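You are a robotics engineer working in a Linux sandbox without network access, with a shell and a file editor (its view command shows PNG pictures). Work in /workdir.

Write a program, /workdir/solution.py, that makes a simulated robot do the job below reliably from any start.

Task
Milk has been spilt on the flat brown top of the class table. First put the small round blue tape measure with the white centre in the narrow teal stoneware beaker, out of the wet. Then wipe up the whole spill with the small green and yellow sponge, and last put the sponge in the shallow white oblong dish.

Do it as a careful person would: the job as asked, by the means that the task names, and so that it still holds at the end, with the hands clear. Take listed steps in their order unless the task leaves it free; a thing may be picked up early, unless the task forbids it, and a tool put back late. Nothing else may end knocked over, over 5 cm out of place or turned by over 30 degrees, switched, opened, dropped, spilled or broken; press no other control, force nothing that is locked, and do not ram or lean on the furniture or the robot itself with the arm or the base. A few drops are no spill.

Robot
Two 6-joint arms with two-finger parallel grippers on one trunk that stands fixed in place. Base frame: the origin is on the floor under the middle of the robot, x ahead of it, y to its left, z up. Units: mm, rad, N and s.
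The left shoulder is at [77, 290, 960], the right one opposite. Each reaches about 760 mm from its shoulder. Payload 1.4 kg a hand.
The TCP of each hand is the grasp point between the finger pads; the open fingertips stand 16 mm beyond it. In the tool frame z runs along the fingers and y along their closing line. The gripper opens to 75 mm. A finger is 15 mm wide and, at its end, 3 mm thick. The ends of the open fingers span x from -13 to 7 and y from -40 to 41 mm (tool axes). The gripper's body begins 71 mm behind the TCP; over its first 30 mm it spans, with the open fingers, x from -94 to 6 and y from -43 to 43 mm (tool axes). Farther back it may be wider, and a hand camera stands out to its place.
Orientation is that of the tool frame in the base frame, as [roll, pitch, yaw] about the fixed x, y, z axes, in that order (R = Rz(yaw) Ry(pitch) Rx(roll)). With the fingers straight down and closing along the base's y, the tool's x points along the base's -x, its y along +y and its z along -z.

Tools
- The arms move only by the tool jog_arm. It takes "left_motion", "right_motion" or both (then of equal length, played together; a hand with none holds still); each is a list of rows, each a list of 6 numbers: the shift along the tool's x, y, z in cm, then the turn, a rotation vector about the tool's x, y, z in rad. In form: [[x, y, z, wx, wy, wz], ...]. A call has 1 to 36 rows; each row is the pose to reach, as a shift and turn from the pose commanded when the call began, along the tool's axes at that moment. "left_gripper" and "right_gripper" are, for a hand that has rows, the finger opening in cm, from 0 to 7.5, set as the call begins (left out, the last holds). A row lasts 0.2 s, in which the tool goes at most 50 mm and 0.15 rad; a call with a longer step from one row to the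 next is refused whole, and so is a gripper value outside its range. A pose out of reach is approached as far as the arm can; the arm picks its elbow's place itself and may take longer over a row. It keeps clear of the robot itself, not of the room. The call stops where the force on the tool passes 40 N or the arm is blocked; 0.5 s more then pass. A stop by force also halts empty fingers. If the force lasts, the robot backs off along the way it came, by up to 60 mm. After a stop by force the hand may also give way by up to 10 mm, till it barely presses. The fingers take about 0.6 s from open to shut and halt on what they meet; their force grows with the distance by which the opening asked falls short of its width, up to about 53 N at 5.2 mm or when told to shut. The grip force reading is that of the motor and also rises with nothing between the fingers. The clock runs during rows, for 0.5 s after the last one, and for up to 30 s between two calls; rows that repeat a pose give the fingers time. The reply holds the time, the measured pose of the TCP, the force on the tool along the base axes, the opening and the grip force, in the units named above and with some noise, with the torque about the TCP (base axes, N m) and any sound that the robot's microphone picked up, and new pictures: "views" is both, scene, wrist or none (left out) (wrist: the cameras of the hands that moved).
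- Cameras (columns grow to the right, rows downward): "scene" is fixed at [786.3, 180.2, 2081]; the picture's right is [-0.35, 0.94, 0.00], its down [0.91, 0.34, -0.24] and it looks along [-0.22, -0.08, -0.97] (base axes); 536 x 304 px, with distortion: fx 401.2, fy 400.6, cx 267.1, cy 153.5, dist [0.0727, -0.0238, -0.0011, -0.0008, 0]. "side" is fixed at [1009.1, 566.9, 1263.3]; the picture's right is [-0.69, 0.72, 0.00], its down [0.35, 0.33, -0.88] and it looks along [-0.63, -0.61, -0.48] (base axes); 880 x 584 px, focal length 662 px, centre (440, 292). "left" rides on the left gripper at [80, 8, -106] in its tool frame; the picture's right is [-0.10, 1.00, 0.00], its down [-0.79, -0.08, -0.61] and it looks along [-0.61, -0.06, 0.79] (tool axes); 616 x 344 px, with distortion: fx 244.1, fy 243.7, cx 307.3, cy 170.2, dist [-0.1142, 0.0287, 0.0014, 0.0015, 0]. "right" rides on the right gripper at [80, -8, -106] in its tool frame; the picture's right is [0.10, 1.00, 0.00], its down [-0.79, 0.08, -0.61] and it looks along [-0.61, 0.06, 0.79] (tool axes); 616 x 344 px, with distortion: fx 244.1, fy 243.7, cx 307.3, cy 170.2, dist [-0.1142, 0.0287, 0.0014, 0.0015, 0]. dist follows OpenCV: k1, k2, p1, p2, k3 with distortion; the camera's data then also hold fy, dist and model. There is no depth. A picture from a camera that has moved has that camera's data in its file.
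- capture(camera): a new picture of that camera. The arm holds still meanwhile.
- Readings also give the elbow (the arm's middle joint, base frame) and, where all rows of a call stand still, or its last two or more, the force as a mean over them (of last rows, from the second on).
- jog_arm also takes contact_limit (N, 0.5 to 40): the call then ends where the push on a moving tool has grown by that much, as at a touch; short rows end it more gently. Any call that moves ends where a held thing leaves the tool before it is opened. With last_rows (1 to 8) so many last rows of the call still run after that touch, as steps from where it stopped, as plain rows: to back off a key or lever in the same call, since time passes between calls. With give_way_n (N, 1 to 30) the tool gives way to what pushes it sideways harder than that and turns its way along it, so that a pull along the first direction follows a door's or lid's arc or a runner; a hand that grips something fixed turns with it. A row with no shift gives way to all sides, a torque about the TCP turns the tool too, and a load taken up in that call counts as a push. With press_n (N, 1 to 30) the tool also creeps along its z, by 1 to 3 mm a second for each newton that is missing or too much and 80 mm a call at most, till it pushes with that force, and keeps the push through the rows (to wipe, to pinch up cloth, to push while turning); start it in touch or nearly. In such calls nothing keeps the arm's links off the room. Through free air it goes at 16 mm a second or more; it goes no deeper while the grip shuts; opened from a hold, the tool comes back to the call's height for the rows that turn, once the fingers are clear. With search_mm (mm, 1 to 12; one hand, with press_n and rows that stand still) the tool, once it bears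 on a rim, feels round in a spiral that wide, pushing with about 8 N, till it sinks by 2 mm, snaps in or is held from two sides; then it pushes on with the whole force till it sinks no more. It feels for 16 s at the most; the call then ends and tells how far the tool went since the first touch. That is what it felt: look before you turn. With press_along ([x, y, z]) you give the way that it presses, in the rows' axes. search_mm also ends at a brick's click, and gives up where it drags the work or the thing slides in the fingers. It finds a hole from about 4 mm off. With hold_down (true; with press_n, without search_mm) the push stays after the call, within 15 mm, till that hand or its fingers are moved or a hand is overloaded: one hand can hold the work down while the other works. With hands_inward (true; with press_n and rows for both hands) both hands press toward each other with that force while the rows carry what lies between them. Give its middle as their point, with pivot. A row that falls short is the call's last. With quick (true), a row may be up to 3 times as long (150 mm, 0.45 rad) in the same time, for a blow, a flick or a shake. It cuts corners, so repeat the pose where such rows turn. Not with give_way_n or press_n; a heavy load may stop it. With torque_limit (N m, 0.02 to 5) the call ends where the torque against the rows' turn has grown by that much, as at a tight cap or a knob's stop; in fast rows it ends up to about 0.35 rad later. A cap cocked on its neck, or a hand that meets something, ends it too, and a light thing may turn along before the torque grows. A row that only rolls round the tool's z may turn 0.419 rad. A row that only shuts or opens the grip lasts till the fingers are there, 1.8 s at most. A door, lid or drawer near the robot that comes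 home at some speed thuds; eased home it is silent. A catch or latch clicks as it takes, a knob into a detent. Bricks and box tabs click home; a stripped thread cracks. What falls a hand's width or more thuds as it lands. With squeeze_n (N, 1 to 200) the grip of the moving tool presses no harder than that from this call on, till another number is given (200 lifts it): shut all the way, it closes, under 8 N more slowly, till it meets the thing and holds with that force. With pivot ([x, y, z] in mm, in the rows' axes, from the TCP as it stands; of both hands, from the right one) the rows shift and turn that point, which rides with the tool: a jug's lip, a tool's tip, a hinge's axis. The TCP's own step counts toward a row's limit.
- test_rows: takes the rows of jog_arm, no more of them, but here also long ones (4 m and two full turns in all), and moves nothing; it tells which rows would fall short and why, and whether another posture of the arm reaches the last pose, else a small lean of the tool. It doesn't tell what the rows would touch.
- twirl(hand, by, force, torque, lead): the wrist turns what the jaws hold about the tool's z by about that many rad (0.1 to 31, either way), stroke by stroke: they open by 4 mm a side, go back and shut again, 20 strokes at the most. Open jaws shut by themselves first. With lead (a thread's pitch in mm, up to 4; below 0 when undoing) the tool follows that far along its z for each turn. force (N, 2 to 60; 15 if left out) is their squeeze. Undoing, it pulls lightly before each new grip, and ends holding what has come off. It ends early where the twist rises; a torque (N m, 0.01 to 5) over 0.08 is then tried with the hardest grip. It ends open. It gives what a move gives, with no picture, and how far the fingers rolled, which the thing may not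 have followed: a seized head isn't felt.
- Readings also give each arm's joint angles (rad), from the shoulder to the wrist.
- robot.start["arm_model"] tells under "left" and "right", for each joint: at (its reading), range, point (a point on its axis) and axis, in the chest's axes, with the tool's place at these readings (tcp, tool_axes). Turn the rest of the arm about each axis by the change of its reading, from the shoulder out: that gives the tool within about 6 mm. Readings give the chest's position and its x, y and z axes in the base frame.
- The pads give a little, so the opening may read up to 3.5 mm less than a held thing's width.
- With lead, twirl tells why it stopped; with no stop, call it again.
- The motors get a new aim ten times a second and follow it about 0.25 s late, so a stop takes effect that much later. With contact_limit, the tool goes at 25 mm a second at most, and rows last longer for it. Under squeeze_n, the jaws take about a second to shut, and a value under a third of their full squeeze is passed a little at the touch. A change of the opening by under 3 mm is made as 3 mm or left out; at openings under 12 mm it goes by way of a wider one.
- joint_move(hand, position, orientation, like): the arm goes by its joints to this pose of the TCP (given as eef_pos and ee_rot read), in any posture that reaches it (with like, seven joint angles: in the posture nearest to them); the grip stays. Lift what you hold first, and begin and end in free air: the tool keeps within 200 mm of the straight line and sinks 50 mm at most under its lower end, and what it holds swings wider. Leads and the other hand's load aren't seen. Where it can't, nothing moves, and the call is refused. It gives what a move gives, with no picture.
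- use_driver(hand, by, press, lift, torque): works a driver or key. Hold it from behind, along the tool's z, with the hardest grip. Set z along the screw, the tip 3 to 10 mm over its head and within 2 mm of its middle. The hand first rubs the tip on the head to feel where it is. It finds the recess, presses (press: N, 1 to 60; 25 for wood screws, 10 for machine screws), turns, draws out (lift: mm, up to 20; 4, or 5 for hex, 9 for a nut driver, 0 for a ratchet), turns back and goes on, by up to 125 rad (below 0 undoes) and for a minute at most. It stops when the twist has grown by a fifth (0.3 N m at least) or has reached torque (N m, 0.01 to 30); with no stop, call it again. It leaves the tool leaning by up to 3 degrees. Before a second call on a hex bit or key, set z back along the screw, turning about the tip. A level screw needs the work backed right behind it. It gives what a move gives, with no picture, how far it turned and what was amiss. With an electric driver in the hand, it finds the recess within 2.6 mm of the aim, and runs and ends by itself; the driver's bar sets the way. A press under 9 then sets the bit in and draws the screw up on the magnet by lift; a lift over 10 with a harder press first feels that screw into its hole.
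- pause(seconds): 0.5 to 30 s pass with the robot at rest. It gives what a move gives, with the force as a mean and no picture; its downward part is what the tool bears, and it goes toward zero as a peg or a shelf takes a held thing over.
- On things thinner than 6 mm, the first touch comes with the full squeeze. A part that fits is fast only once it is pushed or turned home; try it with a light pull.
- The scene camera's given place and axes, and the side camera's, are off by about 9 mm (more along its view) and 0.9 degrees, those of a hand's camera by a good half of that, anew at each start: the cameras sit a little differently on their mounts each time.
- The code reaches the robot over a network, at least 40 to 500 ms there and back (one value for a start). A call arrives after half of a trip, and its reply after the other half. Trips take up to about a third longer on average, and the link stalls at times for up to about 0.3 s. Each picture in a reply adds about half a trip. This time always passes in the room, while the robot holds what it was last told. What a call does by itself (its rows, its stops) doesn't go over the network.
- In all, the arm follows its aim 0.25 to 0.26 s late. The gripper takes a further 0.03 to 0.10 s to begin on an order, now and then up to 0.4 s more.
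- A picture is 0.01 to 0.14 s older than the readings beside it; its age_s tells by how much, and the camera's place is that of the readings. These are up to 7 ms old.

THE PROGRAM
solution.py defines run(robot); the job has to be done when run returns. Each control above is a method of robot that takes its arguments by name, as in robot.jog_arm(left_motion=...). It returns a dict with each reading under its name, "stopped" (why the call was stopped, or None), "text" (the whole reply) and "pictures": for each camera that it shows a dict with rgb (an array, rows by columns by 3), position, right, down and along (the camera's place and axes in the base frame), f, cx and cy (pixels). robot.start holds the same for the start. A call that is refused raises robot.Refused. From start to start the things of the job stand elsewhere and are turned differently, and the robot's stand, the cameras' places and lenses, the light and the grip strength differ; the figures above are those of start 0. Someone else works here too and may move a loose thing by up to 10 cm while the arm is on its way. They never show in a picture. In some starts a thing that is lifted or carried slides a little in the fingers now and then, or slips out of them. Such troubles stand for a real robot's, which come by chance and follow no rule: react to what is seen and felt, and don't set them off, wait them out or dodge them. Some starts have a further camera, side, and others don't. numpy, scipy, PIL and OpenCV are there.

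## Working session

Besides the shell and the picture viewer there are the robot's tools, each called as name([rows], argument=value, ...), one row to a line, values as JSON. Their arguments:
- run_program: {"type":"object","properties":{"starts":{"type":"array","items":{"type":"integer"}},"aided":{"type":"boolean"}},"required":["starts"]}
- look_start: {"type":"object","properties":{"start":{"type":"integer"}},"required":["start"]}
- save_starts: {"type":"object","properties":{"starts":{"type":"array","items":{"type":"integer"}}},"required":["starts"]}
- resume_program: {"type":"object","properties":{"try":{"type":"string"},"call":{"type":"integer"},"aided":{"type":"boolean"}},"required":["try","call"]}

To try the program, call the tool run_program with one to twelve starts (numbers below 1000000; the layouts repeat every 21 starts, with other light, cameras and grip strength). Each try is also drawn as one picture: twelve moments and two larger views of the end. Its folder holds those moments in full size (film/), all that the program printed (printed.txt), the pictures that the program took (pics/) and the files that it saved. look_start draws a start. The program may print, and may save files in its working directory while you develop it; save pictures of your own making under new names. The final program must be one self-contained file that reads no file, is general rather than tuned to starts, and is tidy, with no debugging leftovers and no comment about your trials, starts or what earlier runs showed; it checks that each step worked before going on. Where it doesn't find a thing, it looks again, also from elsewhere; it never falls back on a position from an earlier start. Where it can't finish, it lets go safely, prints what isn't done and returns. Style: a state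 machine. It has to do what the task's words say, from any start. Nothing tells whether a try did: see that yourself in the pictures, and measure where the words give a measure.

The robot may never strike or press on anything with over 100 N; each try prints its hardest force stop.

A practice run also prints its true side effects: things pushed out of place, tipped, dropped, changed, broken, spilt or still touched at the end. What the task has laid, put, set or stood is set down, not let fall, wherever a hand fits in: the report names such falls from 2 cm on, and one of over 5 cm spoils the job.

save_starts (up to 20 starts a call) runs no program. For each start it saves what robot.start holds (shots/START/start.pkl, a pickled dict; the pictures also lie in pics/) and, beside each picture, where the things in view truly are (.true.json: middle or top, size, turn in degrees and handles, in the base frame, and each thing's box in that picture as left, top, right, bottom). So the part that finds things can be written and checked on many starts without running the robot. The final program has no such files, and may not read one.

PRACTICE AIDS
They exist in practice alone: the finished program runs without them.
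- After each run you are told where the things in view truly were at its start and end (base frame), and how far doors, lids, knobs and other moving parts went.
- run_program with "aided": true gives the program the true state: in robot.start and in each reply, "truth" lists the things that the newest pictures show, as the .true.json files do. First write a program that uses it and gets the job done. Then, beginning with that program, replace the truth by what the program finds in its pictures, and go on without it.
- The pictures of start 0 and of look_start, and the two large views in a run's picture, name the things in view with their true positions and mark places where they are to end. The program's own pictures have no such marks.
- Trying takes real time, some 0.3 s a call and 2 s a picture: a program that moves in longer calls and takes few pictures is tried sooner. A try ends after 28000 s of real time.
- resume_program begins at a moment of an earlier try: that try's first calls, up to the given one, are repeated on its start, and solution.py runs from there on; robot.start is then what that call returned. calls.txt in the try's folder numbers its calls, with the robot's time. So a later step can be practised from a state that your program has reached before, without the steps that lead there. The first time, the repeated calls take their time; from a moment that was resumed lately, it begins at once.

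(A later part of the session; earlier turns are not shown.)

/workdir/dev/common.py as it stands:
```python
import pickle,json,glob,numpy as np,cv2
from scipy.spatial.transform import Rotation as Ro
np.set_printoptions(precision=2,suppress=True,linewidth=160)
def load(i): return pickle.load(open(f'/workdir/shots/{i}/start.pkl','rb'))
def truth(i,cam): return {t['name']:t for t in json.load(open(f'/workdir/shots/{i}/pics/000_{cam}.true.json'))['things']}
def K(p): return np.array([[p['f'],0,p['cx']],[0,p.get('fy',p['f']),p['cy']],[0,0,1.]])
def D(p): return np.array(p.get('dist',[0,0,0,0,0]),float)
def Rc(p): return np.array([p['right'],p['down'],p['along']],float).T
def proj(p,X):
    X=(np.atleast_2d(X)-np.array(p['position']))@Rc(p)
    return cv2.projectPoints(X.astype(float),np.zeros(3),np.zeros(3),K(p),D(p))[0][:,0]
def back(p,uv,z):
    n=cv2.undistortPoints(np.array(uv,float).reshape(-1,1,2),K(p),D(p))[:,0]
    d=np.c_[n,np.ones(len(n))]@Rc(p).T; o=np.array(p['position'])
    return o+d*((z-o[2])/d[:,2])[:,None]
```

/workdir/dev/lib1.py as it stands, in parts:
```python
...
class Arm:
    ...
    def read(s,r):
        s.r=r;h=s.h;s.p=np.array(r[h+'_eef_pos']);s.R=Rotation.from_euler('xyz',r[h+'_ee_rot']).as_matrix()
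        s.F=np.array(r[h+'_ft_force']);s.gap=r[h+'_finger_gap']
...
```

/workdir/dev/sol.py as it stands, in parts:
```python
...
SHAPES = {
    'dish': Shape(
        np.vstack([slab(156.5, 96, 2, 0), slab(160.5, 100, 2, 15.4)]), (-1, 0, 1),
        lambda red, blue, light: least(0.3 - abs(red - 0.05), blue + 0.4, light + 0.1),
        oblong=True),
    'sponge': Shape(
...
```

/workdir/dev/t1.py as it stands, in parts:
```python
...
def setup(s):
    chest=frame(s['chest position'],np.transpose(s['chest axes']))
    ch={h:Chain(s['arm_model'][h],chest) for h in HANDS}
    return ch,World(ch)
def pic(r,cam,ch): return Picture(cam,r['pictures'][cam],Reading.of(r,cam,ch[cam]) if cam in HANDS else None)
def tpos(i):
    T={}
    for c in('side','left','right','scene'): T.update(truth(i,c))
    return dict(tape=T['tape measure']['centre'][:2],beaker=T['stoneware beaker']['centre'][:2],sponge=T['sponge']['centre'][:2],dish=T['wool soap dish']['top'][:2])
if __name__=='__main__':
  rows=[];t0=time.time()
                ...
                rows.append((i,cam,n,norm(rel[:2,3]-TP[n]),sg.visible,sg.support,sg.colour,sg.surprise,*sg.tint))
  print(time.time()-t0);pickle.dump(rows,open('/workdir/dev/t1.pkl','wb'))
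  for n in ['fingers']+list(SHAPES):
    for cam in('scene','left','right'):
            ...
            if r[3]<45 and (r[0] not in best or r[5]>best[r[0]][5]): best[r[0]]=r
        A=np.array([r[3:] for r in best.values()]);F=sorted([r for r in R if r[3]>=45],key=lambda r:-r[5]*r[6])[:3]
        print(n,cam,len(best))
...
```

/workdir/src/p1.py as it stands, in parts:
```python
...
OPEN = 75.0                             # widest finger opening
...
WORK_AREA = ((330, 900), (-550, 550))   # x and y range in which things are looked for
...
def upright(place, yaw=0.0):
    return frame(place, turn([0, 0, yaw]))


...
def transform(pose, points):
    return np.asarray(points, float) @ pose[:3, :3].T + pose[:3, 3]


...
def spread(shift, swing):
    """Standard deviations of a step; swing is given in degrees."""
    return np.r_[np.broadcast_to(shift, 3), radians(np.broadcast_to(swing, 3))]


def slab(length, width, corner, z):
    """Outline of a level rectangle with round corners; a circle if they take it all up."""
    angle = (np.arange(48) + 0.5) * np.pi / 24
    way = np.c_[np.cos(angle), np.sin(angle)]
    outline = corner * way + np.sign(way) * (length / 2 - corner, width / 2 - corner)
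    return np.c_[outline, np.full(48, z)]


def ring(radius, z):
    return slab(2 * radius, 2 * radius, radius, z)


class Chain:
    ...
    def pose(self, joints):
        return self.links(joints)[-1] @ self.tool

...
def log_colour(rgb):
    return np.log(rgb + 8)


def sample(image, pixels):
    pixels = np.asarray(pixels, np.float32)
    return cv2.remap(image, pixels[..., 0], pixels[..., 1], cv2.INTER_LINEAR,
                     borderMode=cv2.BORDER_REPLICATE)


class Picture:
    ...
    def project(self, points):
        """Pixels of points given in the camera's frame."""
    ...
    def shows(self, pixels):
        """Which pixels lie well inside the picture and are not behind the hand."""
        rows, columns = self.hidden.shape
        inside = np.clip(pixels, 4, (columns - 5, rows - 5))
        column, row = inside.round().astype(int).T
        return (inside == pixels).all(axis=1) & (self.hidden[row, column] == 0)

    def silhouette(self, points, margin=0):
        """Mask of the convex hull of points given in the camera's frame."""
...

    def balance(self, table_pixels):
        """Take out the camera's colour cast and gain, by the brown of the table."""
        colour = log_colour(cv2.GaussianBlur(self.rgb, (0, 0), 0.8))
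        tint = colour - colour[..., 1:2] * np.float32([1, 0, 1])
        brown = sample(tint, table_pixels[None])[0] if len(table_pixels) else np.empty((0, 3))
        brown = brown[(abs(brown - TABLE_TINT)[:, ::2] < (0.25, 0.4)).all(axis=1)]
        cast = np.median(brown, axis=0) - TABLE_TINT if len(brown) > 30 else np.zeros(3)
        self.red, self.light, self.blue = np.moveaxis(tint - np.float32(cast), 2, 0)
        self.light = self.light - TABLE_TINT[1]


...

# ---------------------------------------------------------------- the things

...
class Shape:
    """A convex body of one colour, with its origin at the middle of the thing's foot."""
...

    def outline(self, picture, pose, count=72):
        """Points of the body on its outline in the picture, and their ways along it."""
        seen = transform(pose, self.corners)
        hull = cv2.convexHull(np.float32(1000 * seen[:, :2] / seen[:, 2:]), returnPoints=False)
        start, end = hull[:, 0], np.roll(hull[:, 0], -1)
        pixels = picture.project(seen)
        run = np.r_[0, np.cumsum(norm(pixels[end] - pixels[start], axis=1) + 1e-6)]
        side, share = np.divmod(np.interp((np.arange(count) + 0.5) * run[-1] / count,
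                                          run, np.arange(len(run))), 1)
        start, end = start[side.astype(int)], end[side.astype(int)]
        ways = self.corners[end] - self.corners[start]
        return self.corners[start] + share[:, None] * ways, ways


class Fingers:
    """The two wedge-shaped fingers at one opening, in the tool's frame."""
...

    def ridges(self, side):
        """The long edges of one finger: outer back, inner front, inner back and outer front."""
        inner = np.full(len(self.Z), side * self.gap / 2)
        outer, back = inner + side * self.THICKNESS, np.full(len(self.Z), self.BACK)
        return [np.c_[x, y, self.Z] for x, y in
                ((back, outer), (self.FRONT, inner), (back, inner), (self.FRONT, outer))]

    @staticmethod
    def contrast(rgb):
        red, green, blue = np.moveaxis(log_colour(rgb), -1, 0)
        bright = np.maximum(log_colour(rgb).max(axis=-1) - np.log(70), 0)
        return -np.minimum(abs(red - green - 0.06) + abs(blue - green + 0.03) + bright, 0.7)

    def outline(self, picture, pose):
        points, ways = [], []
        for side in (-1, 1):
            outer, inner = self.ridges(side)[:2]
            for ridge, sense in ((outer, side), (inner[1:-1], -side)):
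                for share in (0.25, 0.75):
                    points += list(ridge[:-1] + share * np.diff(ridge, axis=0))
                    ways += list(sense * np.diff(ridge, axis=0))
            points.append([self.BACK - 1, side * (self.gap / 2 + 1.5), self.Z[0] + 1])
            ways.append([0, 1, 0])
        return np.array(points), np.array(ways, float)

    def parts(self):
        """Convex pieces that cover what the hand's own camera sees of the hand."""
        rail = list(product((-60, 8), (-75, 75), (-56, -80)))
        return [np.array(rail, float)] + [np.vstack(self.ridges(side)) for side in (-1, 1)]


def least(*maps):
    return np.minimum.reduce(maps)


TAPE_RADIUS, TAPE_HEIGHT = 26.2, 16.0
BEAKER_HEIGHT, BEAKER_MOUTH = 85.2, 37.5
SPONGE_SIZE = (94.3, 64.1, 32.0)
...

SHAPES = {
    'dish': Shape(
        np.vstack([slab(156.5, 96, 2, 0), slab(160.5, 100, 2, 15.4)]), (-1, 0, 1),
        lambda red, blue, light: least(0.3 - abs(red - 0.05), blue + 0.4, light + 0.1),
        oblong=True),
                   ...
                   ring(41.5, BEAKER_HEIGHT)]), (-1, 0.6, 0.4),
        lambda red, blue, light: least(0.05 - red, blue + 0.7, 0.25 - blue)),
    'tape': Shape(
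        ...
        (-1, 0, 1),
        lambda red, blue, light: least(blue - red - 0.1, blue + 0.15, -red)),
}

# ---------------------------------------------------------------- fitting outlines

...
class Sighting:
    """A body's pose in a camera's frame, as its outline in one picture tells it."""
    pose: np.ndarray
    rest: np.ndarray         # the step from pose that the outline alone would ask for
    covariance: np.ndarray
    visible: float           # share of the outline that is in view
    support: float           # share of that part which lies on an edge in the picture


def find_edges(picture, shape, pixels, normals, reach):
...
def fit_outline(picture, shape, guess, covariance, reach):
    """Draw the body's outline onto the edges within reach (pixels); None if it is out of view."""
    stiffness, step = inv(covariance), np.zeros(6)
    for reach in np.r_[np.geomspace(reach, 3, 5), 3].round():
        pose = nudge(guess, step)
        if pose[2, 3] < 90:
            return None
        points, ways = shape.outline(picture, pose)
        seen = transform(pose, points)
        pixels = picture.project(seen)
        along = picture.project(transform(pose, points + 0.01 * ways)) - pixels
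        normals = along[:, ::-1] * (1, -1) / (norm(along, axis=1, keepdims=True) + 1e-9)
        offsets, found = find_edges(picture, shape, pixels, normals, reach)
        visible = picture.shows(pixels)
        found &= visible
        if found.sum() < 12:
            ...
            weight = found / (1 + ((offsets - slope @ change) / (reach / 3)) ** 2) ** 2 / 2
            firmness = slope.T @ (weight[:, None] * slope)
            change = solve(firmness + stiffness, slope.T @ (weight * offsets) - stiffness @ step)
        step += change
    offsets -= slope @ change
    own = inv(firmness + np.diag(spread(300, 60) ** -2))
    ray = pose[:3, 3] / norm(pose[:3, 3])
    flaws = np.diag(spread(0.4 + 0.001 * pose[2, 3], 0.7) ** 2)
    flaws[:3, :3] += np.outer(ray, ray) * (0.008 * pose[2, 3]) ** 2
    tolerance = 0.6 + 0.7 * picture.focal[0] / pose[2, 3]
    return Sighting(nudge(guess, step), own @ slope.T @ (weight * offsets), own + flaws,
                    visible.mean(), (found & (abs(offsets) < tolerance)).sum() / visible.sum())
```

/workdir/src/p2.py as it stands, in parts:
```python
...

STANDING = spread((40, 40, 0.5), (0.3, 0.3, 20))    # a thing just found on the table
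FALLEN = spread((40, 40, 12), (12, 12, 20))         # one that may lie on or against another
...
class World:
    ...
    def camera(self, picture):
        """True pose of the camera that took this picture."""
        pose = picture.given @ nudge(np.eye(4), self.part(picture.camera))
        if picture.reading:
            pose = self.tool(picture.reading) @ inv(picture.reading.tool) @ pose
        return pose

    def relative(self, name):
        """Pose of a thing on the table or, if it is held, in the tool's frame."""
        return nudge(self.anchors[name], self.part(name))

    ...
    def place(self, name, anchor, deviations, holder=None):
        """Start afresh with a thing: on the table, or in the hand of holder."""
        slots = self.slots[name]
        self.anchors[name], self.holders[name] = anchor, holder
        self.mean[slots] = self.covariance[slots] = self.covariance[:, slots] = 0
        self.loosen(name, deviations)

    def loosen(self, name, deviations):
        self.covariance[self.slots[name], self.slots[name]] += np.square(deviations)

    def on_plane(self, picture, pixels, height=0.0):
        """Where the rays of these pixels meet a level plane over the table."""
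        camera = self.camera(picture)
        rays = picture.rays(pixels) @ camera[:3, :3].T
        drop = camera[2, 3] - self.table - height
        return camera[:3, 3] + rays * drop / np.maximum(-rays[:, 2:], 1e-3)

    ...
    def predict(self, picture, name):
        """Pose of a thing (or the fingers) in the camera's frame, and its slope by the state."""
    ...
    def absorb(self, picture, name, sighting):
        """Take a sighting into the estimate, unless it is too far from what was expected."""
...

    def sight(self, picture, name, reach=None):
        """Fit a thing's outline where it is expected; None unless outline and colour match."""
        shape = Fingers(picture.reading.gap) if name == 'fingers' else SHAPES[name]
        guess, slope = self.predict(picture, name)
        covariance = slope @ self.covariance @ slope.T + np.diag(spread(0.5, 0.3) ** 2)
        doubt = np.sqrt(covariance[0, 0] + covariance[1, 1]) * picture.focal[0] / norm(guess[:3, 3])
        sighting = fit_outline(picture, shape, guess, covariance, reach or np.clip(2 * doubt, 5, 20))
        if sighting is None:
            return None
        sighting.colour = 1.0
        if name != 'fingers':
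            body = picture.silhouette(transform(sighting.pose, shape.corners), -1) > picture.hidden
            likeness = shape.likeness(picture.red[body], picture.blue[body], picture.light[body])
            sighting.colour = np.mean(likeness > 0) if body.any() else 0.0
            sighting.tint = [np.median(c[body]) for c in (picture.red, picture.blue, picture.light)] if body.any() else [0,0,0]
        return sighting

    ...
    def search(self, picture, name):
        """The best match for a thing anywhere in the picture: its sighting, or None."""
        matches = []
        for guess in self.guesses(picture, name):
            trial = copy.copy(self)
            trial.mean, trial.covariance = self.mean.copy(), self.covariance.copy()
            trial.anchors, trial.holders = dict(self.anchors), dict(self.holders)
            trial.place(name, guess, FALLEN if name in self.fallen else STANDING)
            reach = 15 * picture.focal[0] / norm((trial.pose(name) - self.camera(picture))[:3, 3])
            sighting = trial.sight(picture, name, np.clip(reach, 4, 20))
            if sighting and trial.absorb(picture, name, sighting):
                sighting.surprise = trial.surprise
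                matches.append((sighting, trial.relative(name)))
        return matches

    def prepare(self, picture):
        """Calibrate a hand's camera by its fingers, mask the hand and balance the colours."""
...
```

View /workdir/dev/m.png

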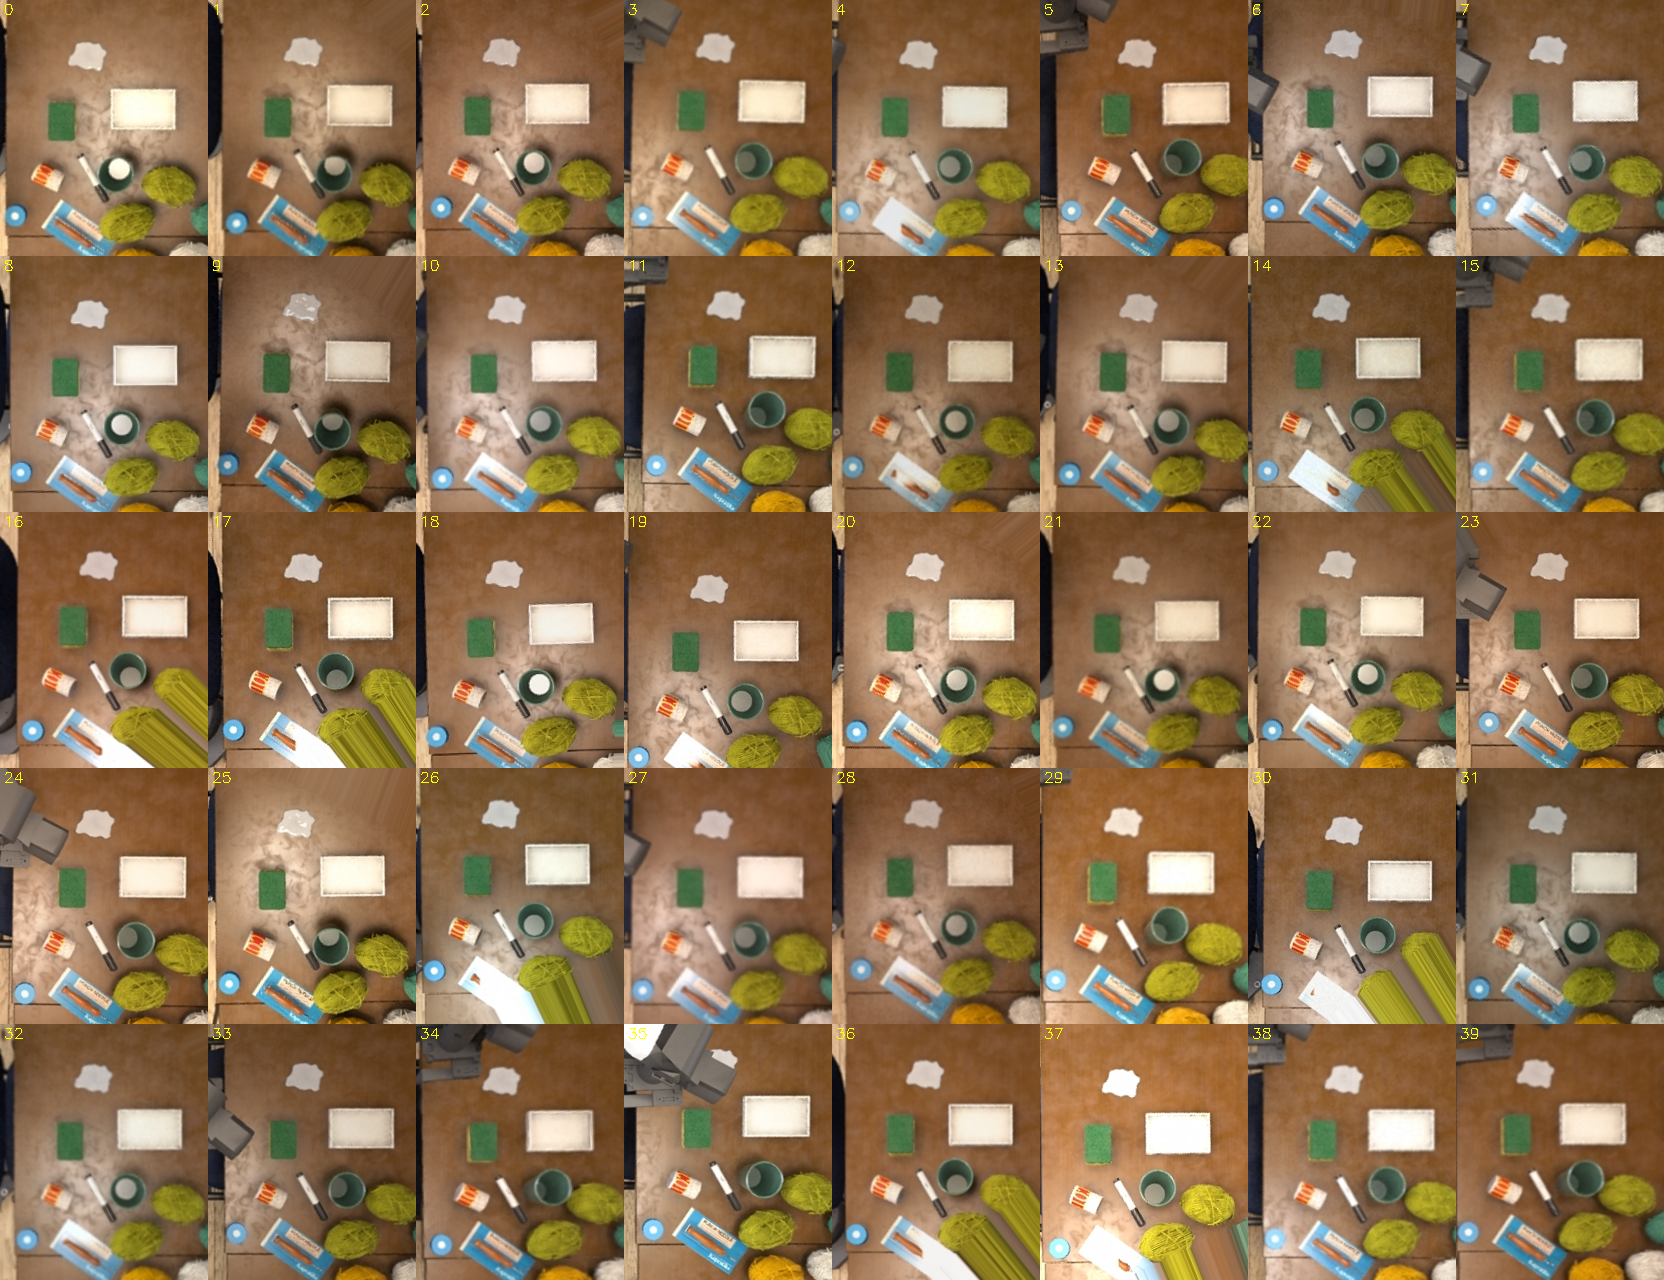

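```bash
cd /workdir; python3 - <<'EOF'
import re
s=open('src/p1.py').read()
old=s[s.index("    def balance(self"):s.index("# ---------------------------------------------------------------- the things")]
new='''    def balance(self, table_pixels):
        """Split the picture into its tints and its brightness against the table's."""
        red, green, blue = np.moveaxis(log_colour(cv2.GaussianBlur(self.rgb, (0, 0), 0.8)), 2, 0)
        table = sample(green, table_pixels[None]) if len(table_pixels) > 50 else green
        self.red, self.blue, self.light = red - green, blue - green, green - np.median(table)


'''
s=s.replace(old,new)
s=s.replace("least(0.3 - abs(red - 0.05), blue + 0.4, light + 0.1)","least(0.3 - abs(red - 0.02), blue + 0.35, light)")
s=s.replace("least(0.05 - red, blue + 0.7, 0.25 - blue)","least(0.08 - red, blue + 0.6, 0.25 - blue, 0.6 - light)")
s=s.replace("least(blue - red - 0.1, blue + 0.15, -red)","least(blue - red - 0.05, blue + 0.15, 0.1 - red)")
open('src/p1.py','w').write(s)
s=open('src/p2.py').read()
s=s.replace("(40, 40,","(100, 100,").replace("            if sighting and trial.absorb","            if sighting and sighting.visible>.6 and trial.absorb")
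open('src/p2.py','w').write(s)
EOF
cat src/p1.py src/p2.py > dev/sol.py; sed -i 's/r\[3\]<45/r[3]<(45 if cam=="scene" else 120)/; s/r\[3\]>=45/r[3]>=(45 if cam=="scene" else 120)/; s/\[:3\]$/[:2]/' dev/t1.py; sed -i "s/for n in \['fingers'\]+list(SHAPES)/for n in SHAPES/; s/M\[(i,cam)\]\[:2\]/M[(i,cam)][:3]/; s/w.part(cam)\[:2\]/w.part(cam)[:3]/" dev/t1.py; python3 dev/t1.py
```

```text
35.43011403083801
dish scene 37
   min [ 2.57  1.    0.53  1.    0.03  0.   -0.16  0.63] 
   med [15.97  1.    1.    1.    0.32  0.06 -0.1   0.73] 
   max [31.31  1.    1.    1.    1.55  0.12 -0.    0.91]
      false 36 [346.76   0.72   0.52   0.91   0.06   0.01  -0.01   0.78]
      false 16 [339.33   0.75   0.52   0.84   0.33   0.    -0.     0.72]
dish left 9
   min [10.01  0.61  0.21  0.57  0.02 -0.02 -0.28  0.1 ] 
   med [30.83  0.64  0.51  0.79  0.08  0.04 -0.07  0.81] 
   max [112.83   1.     1.     1.     6.92   0.28  -0.     0.94]
      false 3 [164.53   0.65   0.3    0.49   0.24   0.28  -0.37   0.05]
      false 15 [169.7    0.67   0.23   0.4    0.14   0.38  -0.49   0.05]
dish right 11
   min [12.09  0.61  0.21  0.63  0.18  0.02 -0.16  0.6 ] 
   med [42.21  0.69  0.68  0.82  0.72  0.07 -0.11  0.73] 
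   max [71.76  0.85  1.    1.    2.86  0.11 -0.08  0.9 ]
      false 36 [190.27   0.67   0.81   1.     4.63   0.01  -0.02   0.75]
      false 1 [526.06   1.     0.31   0.93   0.4    0.16  -0.27   0.51]
sponge scene 40
   min [ 1.53  1.    0.97  1.    0.02 -0.51 -0.53 -0.13] 
   med [13.72  1.    1.    1.    0.36 -0.44 -0.46  0.01] 
   max [28.95  1.    1.    1.    1.36 -0.39 -0.43  0.23]
      false 34 [438.8    1.     0.46   0.97   1.46  -0.43  -0.2    0.25]
      false 7 [434.09   1.     0.51   0.84   0.12  -0.45  -0.19   0.04]
sponge left 35
   min [ 7.27  0.64  0.62  0.97  0.03 -0.47 -0.49  0.24] 
   med [12.89  1.    1.    1.    0.48 -0.37 -0.43  0.28] 
   max [119.91   1.     1.     1.    10.07  -0.27  -0.35   0.32]
      false 15 [121.53   0.86   0.82   1.     6.11  -0.36  -0.45   0.29]
      false 34 [120.04   1.     0.71   1.     9.06  -0.39  -0.41   0.27]
sponge right 34
   min [ 4.16  0.62  0.31  0.69  0.02 -0.36 -0.47  0.29] 
   med [25.79  1.    0.99  1.    0.52 -0.22 -0.33  0.4 ] 
   max [75.77  1.    1.    1.    4.66 -0.14 -0.28  0.43]
      false 4 [160.38   0.62   0.62   0.89   0.13  -0.14  -0.22  -0.17]
      false 20 [240.56   1.     0.43   0.95   1.04  -0.25  -0.19  -0.01]
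beaker scene 40
   min [ 3.75  1.    0.38  0.65  0.1  -0.26 -0.23 -0.47] 
   med [14.11  1.    0.63  1.    2.47 -0.15 -0.18 -0.13] 
   max [33.27  1.    0.96  1.    8.75  0.01 -0.11  0.11]
      false 31 [292.79   1.     0.69   0.99   0.26   0.05  -0.1    0.47]
      false 7 [282.64   1.     0.61   0.97   0.82   0.06  -0.09   0.49]
beaker left 0
      false 35 [213.18   1.     0.56   0.47   0.97  -0.06  -0.01   0.4 ]
      false 24 [189.52   0.96   0.54   0.46   0.86  -0.01  -0.     0.42]
beaker right 4
   min [ 5.37  0.61  0.8   0.97  1.1  -0.15 -0.22 -0.17] 
   med [10.49  0.64  0.89  0.98  1.32 -0.13 -0.18 -0.11] 
   max [22.7   0.92  0.94  0.99  1.69 -0.11 -0.16 -0.03]
      false 26 [223.55   0.92   0.39   0.45   2.03   0.03  -0.04   0.43]
      false 38 [572.08   1.     0.22   0.63   0.32  -0.05   0.19   0.  ]
tape scene 40
   min [ 4.3   1.    0.75  0.89  0.16 -0.53  0.    0.27] 
   med [18.15  1.    1.    0.96  2.72 -0.36  0.16  0.51] 
   max [41.64  1.    1.    1.    5.56 -0.24  0.22  0.73]
      false 13 [218.31   1.     0.49   0.94   0.54  -0.53   0.14   0.16]
      false 9 [229.19   1.     0.5    0.91   0.63  -0.62   0.16   0.15]
tape left 40
   min [ 3.11  1.    0.89  0.91  0.41 -0.87  0.15  0.44] 
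   med [15.28  1.    0.97  0.95  1.35 -0.79  0.23  0.62] 
   max [34.44  1.    1.    0.99  4.58 -0.71  0.27  0.67]
      false 23 [271.3    1.     0.57   0.73   0.7   -0.44   0.15   0.39]
      false 38 [288.04   1.     0.54   0.77   0.13  -0.51   0.18   0.41]
tape right 40
   min [ 0.48  1.    0.85  0.89  0.06 -0.93  0.17  0.55] 
   med [16.11  1.    0.96  0.94  1.05 -0.81  0.22  0.63] 
   max [35.07  1.    1.    0.98  2.78 -0.66  0.27  0.73]
      false 34 [389.9    0.74   0.49   0.95   0.73  -0.1    0.2    0.37]
      false 17 [442.22   0.67   0.5    0.9    0.41  -0.08   0.25   0.34]
```

```bash
cd /workdir; cat > dev/viz.py <<'EOF'
from t1 import *
def crop(p,shape,pose,txt='',size=200,extra=None):
    pts,_=shape.outline(p,pose);px=p.project(transform(pose,pts));c=(px.max(0)+px.min(0))/2;r=max((px.max(0)-px.min(0)).max()*.75,16);k=size/(2*r)
    A=np.array([[k,0,size/2-k*c[0]],[0,k,size/2-k*c[1]]]);im=cv2.warpAffine(p.rgb[...,::-1],A,(size,size),flags=cv2.INTER_CUBIC).clip(0,255);im=(255*(im/255)**.8).astype(np.uint8)
    for u,ok in zip(px,p.shows(px)): cv2.circle(im,tuple(int(round(a)) for a in A@[*u,1]),1,(255,0,255) if ok else (0,255,255),-1)
    cv2.putText(im,txt,(3,12),0,.42,(0,255,255),1);return im
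def sheet(ims,cols,f='/workdir/dev/m.png'):
    ims=list(ims)
    while len(ims)%cols: ims.append(np.zeros_like(ims[0]))
    cv2.imwrite(f,np.vstack([np.hstack(ims[i:i+cols]) for i in range(0,len(ims),cols)]))
if __name__=='__main__':
  rows=pickle.load(open('/workdir/dev/t1.pkl','rb'));ims=[]
  sel=[(i,'scene','beaker') for i in range(7)]+[(i,'left','sponge') for i in(15,34,19)]
  sel+=[(i,'scene','dish') for i in range(40) if max([r[5] for r in rows if r[:3]==(i,'scene','dish') and r[3]<45]+[0])<.8]
  print(sel[10:])
  for i,cam,n in sel:
    s=load(i);ch,w=setup(s);p=pic(s,cam,ch);w.prepare(p);TP=tpos(i)
    R=sorted(w.search(p,n),key=lambda m:norm(m[1][:2,3]-TP[n]))
    if R: ims.append(crop(p,SHAPES[n],R[0][0].pose,f'{i} {R[0][0].support:.2f} {R[0][1][:2,3].round()}'))
  sheet(ims,7)
EOF
cd dev; python3 viz.py
```

```text
[(0, 'scene', 'dish'), (9, 'scene', 'dish'), (22, 'scene', 'dish'), (25, 'scene', 'dish'), (31, 'scene', 'dish')]
```

View /workdir/dev/m.png

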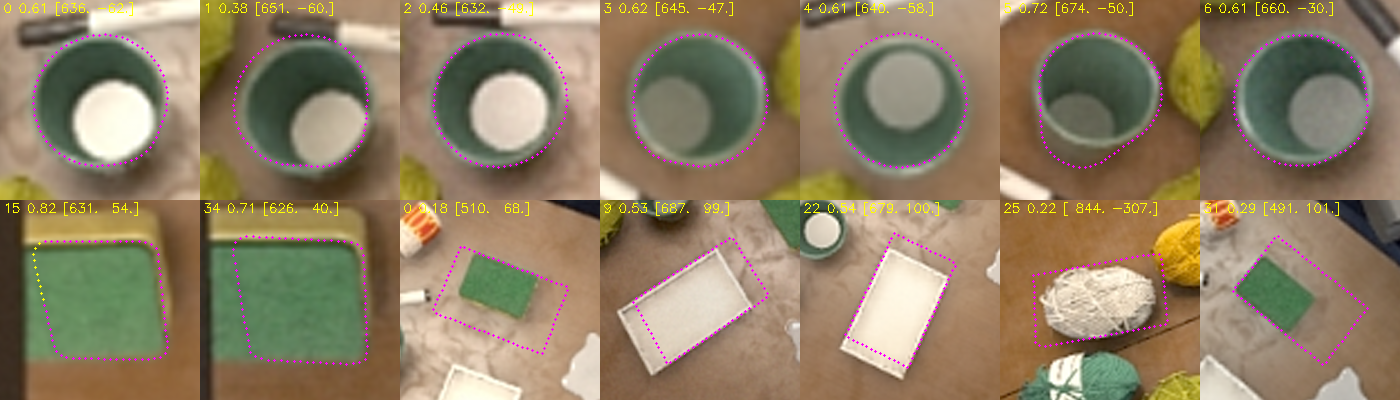

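```bash
cd /workdir; python3 - <<'EOF'
s=open('src/p1.py').read()
a=s.index("SHAPES = {");b=s.index("# ---------------------------------------------------------------- fitting outlines")
s=s[:a]+'''
def whiteness(red, blue, light):
    return least(0.4 * (light + 0.5 * (blue - red)), 3 * (0.27 - abs(red - 0.02)), 3 * (blue + 0.35))


def greenness(red, blue, light):
    return least(-0.05 - red, 3 * (-0.1 - blue), 3 * (blue + 1.1))


def tealness(red, blue, light):
    return least(0.08 - red, 3 * (0.4 - abs(blue + 0.2)), 3 * (0.45 - light))


def blueness(red, blue, light):
    return least(0.7 * (blue - red - 0.05), 3 * (blue + 0.15), 3 * (0.1 - red))


SHAPES = {
    'sponge': Shape(np.vstack([slab(*SPONGE_SIZE[:2], 8.4, 26), slab(*SPONGE_SIZE[:2], 8.4, 30),
                               slab(90.3, 60.1, 8.4, SPONGE_SIZE[2])]),
                    (-1, 1, 0), greenness, oblong=True),
    'dish': Shape(np.vstack([slab(156.5, 96, 2, 0), slab(160.5, 100, 2, 15.4)]),
                  (-0.9, 0.2, 1), whiteness, oblong=True),
    'beaker': Shape(np.vstack([ring(29, 0), ring(30.2, 10), ring(42.5, BEAKER_HEIGHT - 1),
                               ring(41.5, BEAKER_HEIGHT)]),
                    (-1, 0.6, 0.4), tealness),
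    'tape': Shape(np.vstack([ring(TAPE_RADIUS - 1.5, 0), ring(TAPE_RADIUS, 1.5),
                             ring(TAPE_RADIUS, 14.5), ring(TAPE_RADIUS - 1.5, TAPE_HEIGHT)]),
                  (-1, 0, 1), blueness),
}


'''+s[b:]
s=s.replace("""        if pose[2, 3] < 90:
            return None
""","""        if not shape.in_front(pose):
            return None
""")
s=s.replace('''    def outline(self, picture, pose, count=72):''','''    def in_front(self, pose):
        return transform(pose, self.corners)[:, 2].min() > 30

    def outline(self, picture, pose, count=72):''')
s=s.replace('''    def outline(self, picture, pose):
        points, ways = [], []''','''    @staticmethod
    def in_front(pose):
        return True

    def outline(self, picture, pose):
        points, ways = [], []''')
s=s.replace("(0.008 * pose[2, 3]) ** 2","(pose[2, 3] * (0.004 + 0.6 / np.ptp(pixels, axis=0).max())) ** 2")
s=s.replace("""    support: float           # share of that part which lies on an edge in the picture
""","""    support: float           # share of that part which lies on an edge in the picture
    colour: float = 1.0      # share of the body that has the right colour
""")
open('src/p1.py','w').write(s)
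s=open('src/p2.py').read()
a=s.index("    def sight(self")
s=s[:a]+'''    def sight(self, picture, name, margin=None):
        """Fit an outline where it is expected, give or take margin or what is still unknown."""
        shape = Fingers(picture.reading.gap) if name == 'fingers' else SHAPES[name]
        guess, slope = self.predict(picture, name)
        covariance = slope @ self.covariance @ slope.T + np.diag(spread(0.5, 0.3) ** 2)
        margin = margin or 2 * np.sqrt(covariance[0, 0] + covariance[1, 1])
        reach = np.clip(margin * picture.focal[0] / norm(guess[:3, 3]), 4, 20)
        sighting = fit_outline(picture, shape, guess, covariance, reach)
        if sighting and name != 'fingers':
            body = picture.silhouette(transform(sighting.pose, shape.corners), -1) > picture.hidden
            alike = shape.likeness(picture.red[body], picture.blue[body], picture.light[body]) > 0
            sighting.colour = alike.sum() / max(body.sum(), 1)
        return sighting

    def track(self, picture, name):
        """Look for a known thing where it is expected."""
        sighting = self.sight(picture, name)
        self.last[name]=sighting
        return bool(sighting and sighting.visible > 0.35 and sighting.support > 0.7
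                    and sighting.colour > 0.7 and self.absorb(picture, name, sighting))

    def guesses(self, picture, name):
        """Poses on the table at which whole patches of the thing's colour and size lie."""
        shape, found = SHAPES[name], []
        height = (shape.corners[:, 2].min() + shape.corners[:, 2].max()) / 2
        likeness = shape.likeness(picture.red, picture.blue, picture.light)
        for level in (0, 0.06, 0.12, 0.18, 0.24, 0.3):
            mask = cv2.morphologyEx(np.uint8(likeness > level), cv2.MORPH_OPEN, np.ones((3, 3)))
            for patch in cv2.findContours(mask, cv2.RETR_LIST, cv2.CHAIN_APPROX_NONE)[0]:
                if len(patch) < 20 or picture.shows(patch[:, 0]).mean() < 0.85:
                    continue
                rim = self.on_plane(picture, patch, height)
                middle, sides, angle = cv2.minAreaRect(np.float32(rim[:, :2]))
                if not all(low < at < high for at, (low, high) in zip(middle, WORK_AREA)):
                    continue
                yaw = radians(angle + 90 * (sides[0] < sides[1])) if shape.oblong else 0.0
                guess = upright((*middle, 0), yaw)
                body = self.pixels(picture, transform(guess, shape.corners) + (0, 0, self.table))
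                fill = cv2.contourArea(patch) / cv2.contourArea(cv2.convexHull(np.float32(body)))
                if 0.35 < fill < 1.7 and all(norm(guess - other) > 5 for other in found):
                    found.append(guess)
        return found

    def search(self, picture, name):
        """Look for a thing all over the picture; if it is not where it was, it has moved."""
        deviations, matches = FALLEN if name in self.fallen else STANDING, []
        for guess in self.guesses(picture, name):
            trial = copy.copy(self)
            trial.mean, trial.covariance = self.mean.copy(), self.covariance.copy()
            trial.anchors, trial.holders = dict(self.anchors), dict(self.holders)
            trial.place(name, guess, deviations)
            sighting = trial.sight(picture, name, margin=15)
            if (sighting and sighting.visible > 0.8 and sighting.support > 0.78
                    and sighting.colour > 0.75 and trial.absorb(picture, name, sighting)):
                matches.append((sighting, trial.relative(name)))
        if not matches:
            return False
        sighting, anchor = max(matches, key=lambda match: match[0].support * match[0].colour)
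        self.last[name]=sighting
        if name in self.anchors and self.absorb(picture, name, sighting):
            return True
        self.place(name, anchor, deviations)
        return self.absorb(picture, name, sighting)

    def prepare(self, picture):
        """Calibrate a hand's camera by its fingers, mask the hand and balance the colours."""
        self.last={}
        if picture.reading:
            fingers = Fingers(picture.reading.gap)
            self.loosen(f'{picture.camera} joints', radians(0.08))
            if fingers.gap > OPEN - 3:
                self.track(picture, 'fingers')
            tool = inv(self.camera(picture)) @ self.tool(picture.reading)
            for part in fingers.parts():
                picture.hidden |= picture.silhouette(transform(tool, part), 4)
        grid = np.array(list(product(range(380, 720, 10), range(-350, 450, 10), [self.table])))
        pixels = self.pixels(picture, grid)
        picture.balance(pixels[picture.shows(pixels)])

    def observe(self, picture, wanted=()):
        """Take in a picture and tell which things it shows. Wanted ones are searched for."""
        self.prepare(picture)
        seen = set()
        for name in SHAPES:
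            if name in self.anchors and not self.holders[name]:
                self.loosen(name, spread((1, 1, 0), (0, 0, 0.5)) * (2 if name in wanted else 0.5))
                if self.track(picture, name):
                    seen.add(name)
        return seen | {name for name in wanted if name not in seen and self.search(picture, name)}
'''
open('src/p2.py','w').write(s)
EOF
cat src/p1.py src/p2.py > dev/sol.py
cat > dev/t3.py <<'EOF'
from viz import *
NM={'tape':'tape measure','beaker':'stoneware beaker','sponge':'sponge','dish':'wool soap dish'}
def line(w,seen,T):
    out=''
    for n in SHAPES:
        sg=w.last.get(n);s=f"{sg.visible:.1f}/{sg.support:.2f}/{sg.colour:.1f}" if sg else ''
        e=(w.pose(n)[:2,3]-np.array(T[NM[n]].get('centre',T[NM[n]].get('top')))[:2]) if n in w.anchors and NM[n] in T else [np.nan]*2
        out+=f" |{n[:2].upper() if n in seen else n[:2]} {s:12s} {e[0]:5.1f} {e[1]:5.1f}"
    return out
if __name__=='__main__':
  for st in map(int,sys.argv[1:]):
    L=pickle.load(open(f'/workdir/runs/007_start{st}/log.pkl','rb'));s=L[0]['r'];T={t['name']:t for t in s['truth']};ch,w=setup(s)
    for cam in('scene','left','right'):
        t0=time.process_time();seen=w.observe(pic(s,cam,ch),list(SHAPES));print(st,f'{cam:7s}',line(w,seen,T),f'{w.table:.0f} {time.process_time()-t0:.2f}')
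    for e in L[1:]:
        if not e['tag']: continue
        T.update({t['name']:t for t in e['r']['truth']});cam='scene' if e['tag']=='park' else e['h']
        want={'t':['tape'],'b':['beaker'],'s':['sponge'],'d':['dish']}.get(e['tag'][0],[])
        t0=time.process_time();seen=w.observe(pic(e['r'],cam,ch),want+[n for n in SHAPES if n not in w.anchors]);print(st,f"{e['tag']:7s}",line(w,seen,T),f'{w.table:.0f} {time.process_time()-t0:.2f}')
EOF
cd dev; python3 t3.py 1 2 4
```

```text
1 scene    |SP 1.0/0.99/1.0   6.3  -0.3 |DI 1.0/0.99/1.0   5.9  -2.9 |be                nan   nan |TA 1.0/0.94/1.0   2.0  -2.2 742 0.32
1 left     |SP 1.0/1.00/1.0   0.7  -2.9 |DI 0.4/1.00/1.0   0.4  -3.9 |be                nan   nan |TA 1.0/1.00/0.9  -1.9  -3.0 741 0.16
1 right    |SP 0.8/1.00/1.0  -4.0  -1.1 |di               -4.3  -1.7 |be                nan   nan |TA 1.0/0.97/0.9  -5.1  -1.7 740 0.16
1 t_hi     |SP 0.8/1.00/1.0  -6.2  -6.0 |di               -6.8  -7.6 |be                nan   nan |TA 1.0/1.00/0.9  -9.6  -6.2 737 0.11
1 t_mid    |SP 0.7/1.00/1.0  -7.4  -7.4 |di               -8.0  -8.9 |be                nan   nan |TA 1.0/1.00/0.9 -10.7  -6.1 737 0.11
1 t_low    |sp 0.3/0.90/1.0  -7.9  -7.4 |di               -8.6  -8.9 |be                nan   nan |TA 1.0/0.99/0.9 -11.7  -5.5 737 0.10
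1 b_far    |SP 1.0/1.00/1.0  -8.7  -7.9 |di 0.3/0.63/1.0  -9.2  -9.0 |BE 0.9/0.84/1.0 -11.5  -9.8 |ta              -11.3  -7.2 736 0.28
1 b_pre    |SP 0.9/1.00/1.0  -6.7  -5.2 |DI 0.9/0.86/1.0  -6.9  -9.2 |BE 1.0/0.86/1.0 -10.0  -7.4 |ta              -10.7  -4.4 736 0.11
1 b_over   |sp               -6.9  -5.5 |DI 1.0/0.81/1.0  -7.0  -8.6 |BE 0.7/0.98/1.0 -10.1  -7.4 |ta              -10.7  -4.9 736 0.09
1 b_low    |sp               -7.0  -5.5 |DI 1.0/0.79/0.9  -7.1  -8.3 |BE 0.7/0.98/1.0 -10.5  -7.1 |ta              -10.7  -5.0 736 0.09
1 s_far    |SP 1.0/1.00/1.0  -3.5 -10.3 |DI 0.5/1.00/1.0  -4.3 -13.5 |BE 1.0/0.93/1.0  -8.6 -11.2 |TA 1.0/0.94/0.9  -9.6  -8.1 738 0.13
1 s_hi     |SP 1.0/0.99/1.0  -3.3 -12.6 |DI 0.5/1.00/1.0  -3.4 -16.2 |BE 0.6/0.98/1.0  -7.4 -13.3 |TA 1.0/0.94/1.0  -9.6  -9.0 739 0.13
1 s_mid    |SP 1.0/0.99/1.0  -2.9 -12.8 |di               -2.9 -17.5 |BE 0.9/0.92/1.0  -7.2 -14.4 |ta 0.9/0.69/0.8  -9.3  -9.4 740 0.10
1 s_low    |SP 1.0/0.97/1.0  -3.0 -12.7 |di               -2.9 -17.2 |BE 0.8/0.70/1.0  -7.7 -14.4 |ta 0.8/0.63/0.3  -9.6  -9.1 741 0.10
1 w        |SP 1.0/1.00/1.0  -3.6 -12.3 |DI 0.8/0.72/1.0  -3.5 -16.8 |BE 1.0/0.82/1.0  -8.2 -13.6 |ta               -9.7  -9.3 741 0.11
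1 d_pre    |sp               -3.0 -11.4 |DI 1.0/0.90/1.0  -1.7 -19.1 |BE 1.0/0.86/0.9  -7.5 -14.6 |ta               -9.9  -9.8 738 0.10
1 d_over   |sp               -2.6 -12.0 |DI 0.9/0.79/1.0  -1.2 -19.4 |BE 0.8/0.80/1.0  -6.4 -15.6 |ta               -9.6 -10.3 738 0.09
1 park     |SP 1.0/0.99/1.0  -2.3 -11.9 |DI 1.0/0.97/1.0  -1.7 -18.6 |be 1.0/0.47/0.8  -6.4 -14.9 |TA 1.0/0.79/1.0  -9.7 -11.0 738 0.04
2 scene    |SP 1.0/1.00/1.0 -13.3   1.8 |DI 1.0/1.00/1.0 -16.9   1.5 |be                nan   nan |ta                nan   nan 739 0.22
2 left     |SP 0.8/1.00/1.0 -10.4   0.7 |DI 0.4/1.00/1.0 -14.5   0.1 |be                nan   nan |TA 1.0/0.99/0.9  -8.3  -2.8 738 0.22
2 right    |SP 1.0/0.99/1.0  -8.7  -0.3 |di              -12.5  -1.0 |be                nan   nan |TA 1.0/0.97/0.9  -8.2   0.3 738 0.16
2 t_hi     |SP 0.4/1.00/1.0  -9.5   0.4 |di 0.2/0.88/1.0 -13.3  -0.5 |be                nan   nan |TA 1.0/1.00/0.9  -9.0  -0.7 736 0.12
2 t_mid    |sp 0.2/1.00/1.0  -9.4  -0.0 |di              -13.1  -0.9 |be                nan   nan |TA 1.0/1.00/0.9  -8.6  -1.9 735 0.10
2 t_low    |sp               -9.7  -0.6 |di              -13.4  -1.5 |be                nan   nan |TA 0.9/1.00/0.9  -8.3  -3.3 736 0.14
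2 b_far    |SP 0.7/1.00/1.0 -10.3  -1.9 |di 0.3/0.68/1.0 -13.9  -2.6 |be                nan   nan |ta 0.4/0.14/0.8  -9.6  -8.7 735 0.21
2 b_pre    |SP 0.9/1.00/1.0  -9.4  -1.3 |DI 0.9/0.85/1.0 -12.0  -4.3 |BE 1.0/0.83/1.0 -11.4  -2.6 |ta               -9.6  -7.9 735 0.39
2 b_over   |sp               -8.3  -1.2 |DI 1.0/0.81/0.9 -10.3  -2.6 |BE 0.5/1.00/1.0  -9.7  -2.2 |ta               -8.7  -8.1 735 0.11
2 b_low    |sp               -8.1  -1.1 |DI 1.0/0.79/0.9  -9.7  -2.1 |BE 0.6/0.88/1.0  -9.3  -2.2 |ta               -8.6  -8.2 734 0.10
2 s_far    |SP 1.0/1.00/1.0  -7.8  -1.7 |DI 0.5/1.00/1.0 -10.4  -0.4 |BE 0.5/0.82/0.9  -9.5  -0.3 |TA 1.0/0.93/0.9  -7.5  -5.8 734 0.15
2 s_hi     |SP 1.0/1.00/1.0  -7.0  -3.7 |DI 0.7/1.00/0.9  -8.9  -2.1 |be 0.3/0.86/0.5  -8.7  -2.0 |TA 1.0/0.75/0.7  -6.5  -6.0 736 0.14
2 s_mid    |SP 1.0/1.00/1.0  -7.5  -4.5 |di               -8.5  -3.1 |BE 0.6/0.88/0.7  -8.4  -2.5 |ta 0.8/0.73/0.6  -6.1  -6.0 737 0.12
2 s_low    |SP 1.0/0.99/1.0  -7.9  -4.8 |di               -8.4  -2.8 |BE 0.6/0.82/0.7  -9.0  -2.5 |ta 0.5/0.29/0.2  -6.3  -5.6 737 0.12
2 w        |SP 1.0/1.00/1.0  -8.7  -1.4 |DI 0.7/0.78/1.0  -9.3  -1.4 |BE 1.0/0.76/0.9 -10.0  -0.2 |ta               -7.1  -4.4 737 0.12
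2 d_pre    |sp               -8.4  -0.2 |DI 1.0/0.94/1.0  -8.8  -2.8 |BE 1.0/0.89/0.9 -10.1  -0.2 |ta               -7.5  -4.1 735 0.10
2 d_over   |sp               -8.0  -0.8 |DI 0.6/0.84/1.0  -8.1  -2.9 |BE 0.5/0.95/0.8  -8.9  -1.0 |ta               -7.0  -4.5 735 0.10
2 park     |SP 1.0/1.00/1.0  -7.4  -1.4 |DI 1.0/1.00/1.0  -8.4  -2.9 |be 1.0/0.50/0.6  -8.8  -1.1 |TA 1.0/0.85/1.0  -7.3  -3.9 734 0.05
4 scene    |SP 1.0/1.00/1.0 -14.6  -5.3 |DI 1.0/1.00/1.0 -16.1  -8.0 |be                nan   nan |TA 1.0/1.00/1.0 -18.9  -5.2 740 0.28
4 left     |SP 1.0/1.00/1.0  -7.1  -2.5 |DI 0.6/1.00/1.0  -9.4  -6.8 |be                nan   nan |TA 1.0/0.94/1.0 -11.5  -2.1 740 0.14
4 right    |SP 1.0/0.99/1.0  -5.5   1.0 |DI 0.7/0.88/1.0  -7.3  -1.1 |be                nan   nan |TA 1.0/0.89/1.0  -6.1   2.3 739 0.14
4 t_hi     |SP 0.5/1.00/1.0  -7.2   4.0 |di 0.3/0.63/1.0  -9.2   0.0 |be                nan   nan |TA 1.0/1.00/0.9  -8.2   4.2 738 0.11
4 t_mid    |SP 0.4/0.96/1.0  -6.6   4.3 |di               -8.8   0.0 |be                nan   nan |TA 1.0/1.00/0.9  -7.8   2.9 737 0.10
4 t_low    |sp 0.2/0.83/1.0  -6.6   4.3 |di               -8.8   0.1 |be                nan   nan |ta              -18.8 -53.1 737 0.08
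4 b_far    |SP 0.9/1.00/1.0  -7.0   3.3 |DI 0.4/0.71/1.0  -9.2  -0.2 |be                nan   nan |ta              -18.4 -55.6 736 0.24
4 b_pre    |SP 0.9/1.00/1.0  -6.2   2.7 |DI 0.9/0.85/1.0  -7.8  -1.3 |BE 1.0/0.81/1.0  -9.2  -0.2 |ta              -18.5 -55.5 735 0.32
4 b_over   |sp               -5.3   2.8 |DI 1.0/0.78/0.9  -6.5   0.5 |BE 0.6/0.95/1.0  -7.8   0.8 |ta              -17.4 -55.6 735 0.09
4 b_low    |sp               -5.1   2.9 |DI 1.0/0.76/0.9  -6.0   1.0 |BE 0.7/0.94/1.0  -7.8   0.6 |ta              -17.2 -55.6 734 0.09
4 s_far    |SP 1.0/1.00/1.0  -2.9  -0.7 |DI 0.5/0.97/1.0  -4.4  -1.7 |BE 0.7/0.96/0.9  -6.5  -0.8 |ta 1.0/0.17/0.0 -16.5 -57.0 735 0.11
4 s_hi     |SP 1.0/1.00/1.0  -1.9  -3.2 |DI 0.8/1.00/0.9  -2.6  -5.1 |BE 0.4/0.85/0.8  -5.0  -3.4 |ta 0.7/0.22/0.2 -15.8 -58.6 736 0.11
4 s_mid    |SP 1.0/1.00/1.0  -1.4  -3.2 |di               -1.8  -6.4 |BE 0.7/0.86/0.7  -4.4  -4.3 |ta 0.7/0.12/0.3 -15.4 -59.1 736 0.09
4 s_low    |SP 1.0/1.00/1.0  -2.3  -4.3 |di               -1.7  -6.6 |be 0.7/0.80/0.7  -4.4  -4.4 |ta 0.5/0.30/0.2 -15.4 -59.1 737 0.08
4 w        |SP 1.0/1.00/1.0  -2.6  -4.3 |DI 0.8/0.70/1.0  -1.6  -6.8 |BE 1.0/0.86/0.9  -4.6  -4.3 |ta              -15.4 -59.3 737 0.10
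4 d_pre    |sp               -2.3  -3.5 |DI 1.0/0.94/1.0  -0.9  -8.1 |BE 1.0/0.94/0.9  -4.4  -4.9 |ta              -15.1 -59.6 735 0.09
4 d_over   |sp               -2.0  -3.9 |DI 0.6/0.84/1.0  -0.7  -7.9 |BE 0.4/0.91/0.8  -3.5  -5.6 |ta              -14.9 -59.9 735 0.09
4 park     |SP 1.0/1.00/1.0  -1.6  -4.1 |DI 1.0/1.00/1.0  -1.0  -7.9 |be 1.0/0.53/1.0  -3.5  -5.5 |ta              -14.9 -59.9 735 0.03
```

```bash
cd /workdir; cat > dev/t4.py <<'EOF'
from t3 import *
ims=[]
for st in (1,5):
    L=pickle.load(open(f'/workdir/runs/007_start{st}/log.pkl','rb'));s=L[0]['r'];ch,w=setup(s)
    for cam in('scene','left','right'): w.observe(pic(s,cam,ch),list(SHAPES))
    for e in L[1:]:
        if not e['tag']: continue
        cam='scene' if e['tag']=='park' else e['h'];p=pic(e['r'],cam,ch)
        w.observe(p,list(SHAPES))
        for n,tags in(('beaker',('b_far','b_pre','w')),('dish',('b_over','d_pre'))):
            if e['tag'] in tags and w.last.get(n): ims.append(crop(p,SHAPES[n],w.last[n].pose,f"{st} {e['tag']} {w.last[n].support:.2f}",300))
sheet(ims,5)
EOF
cd dev; python3 t4.py
```

```text
(no output)
```

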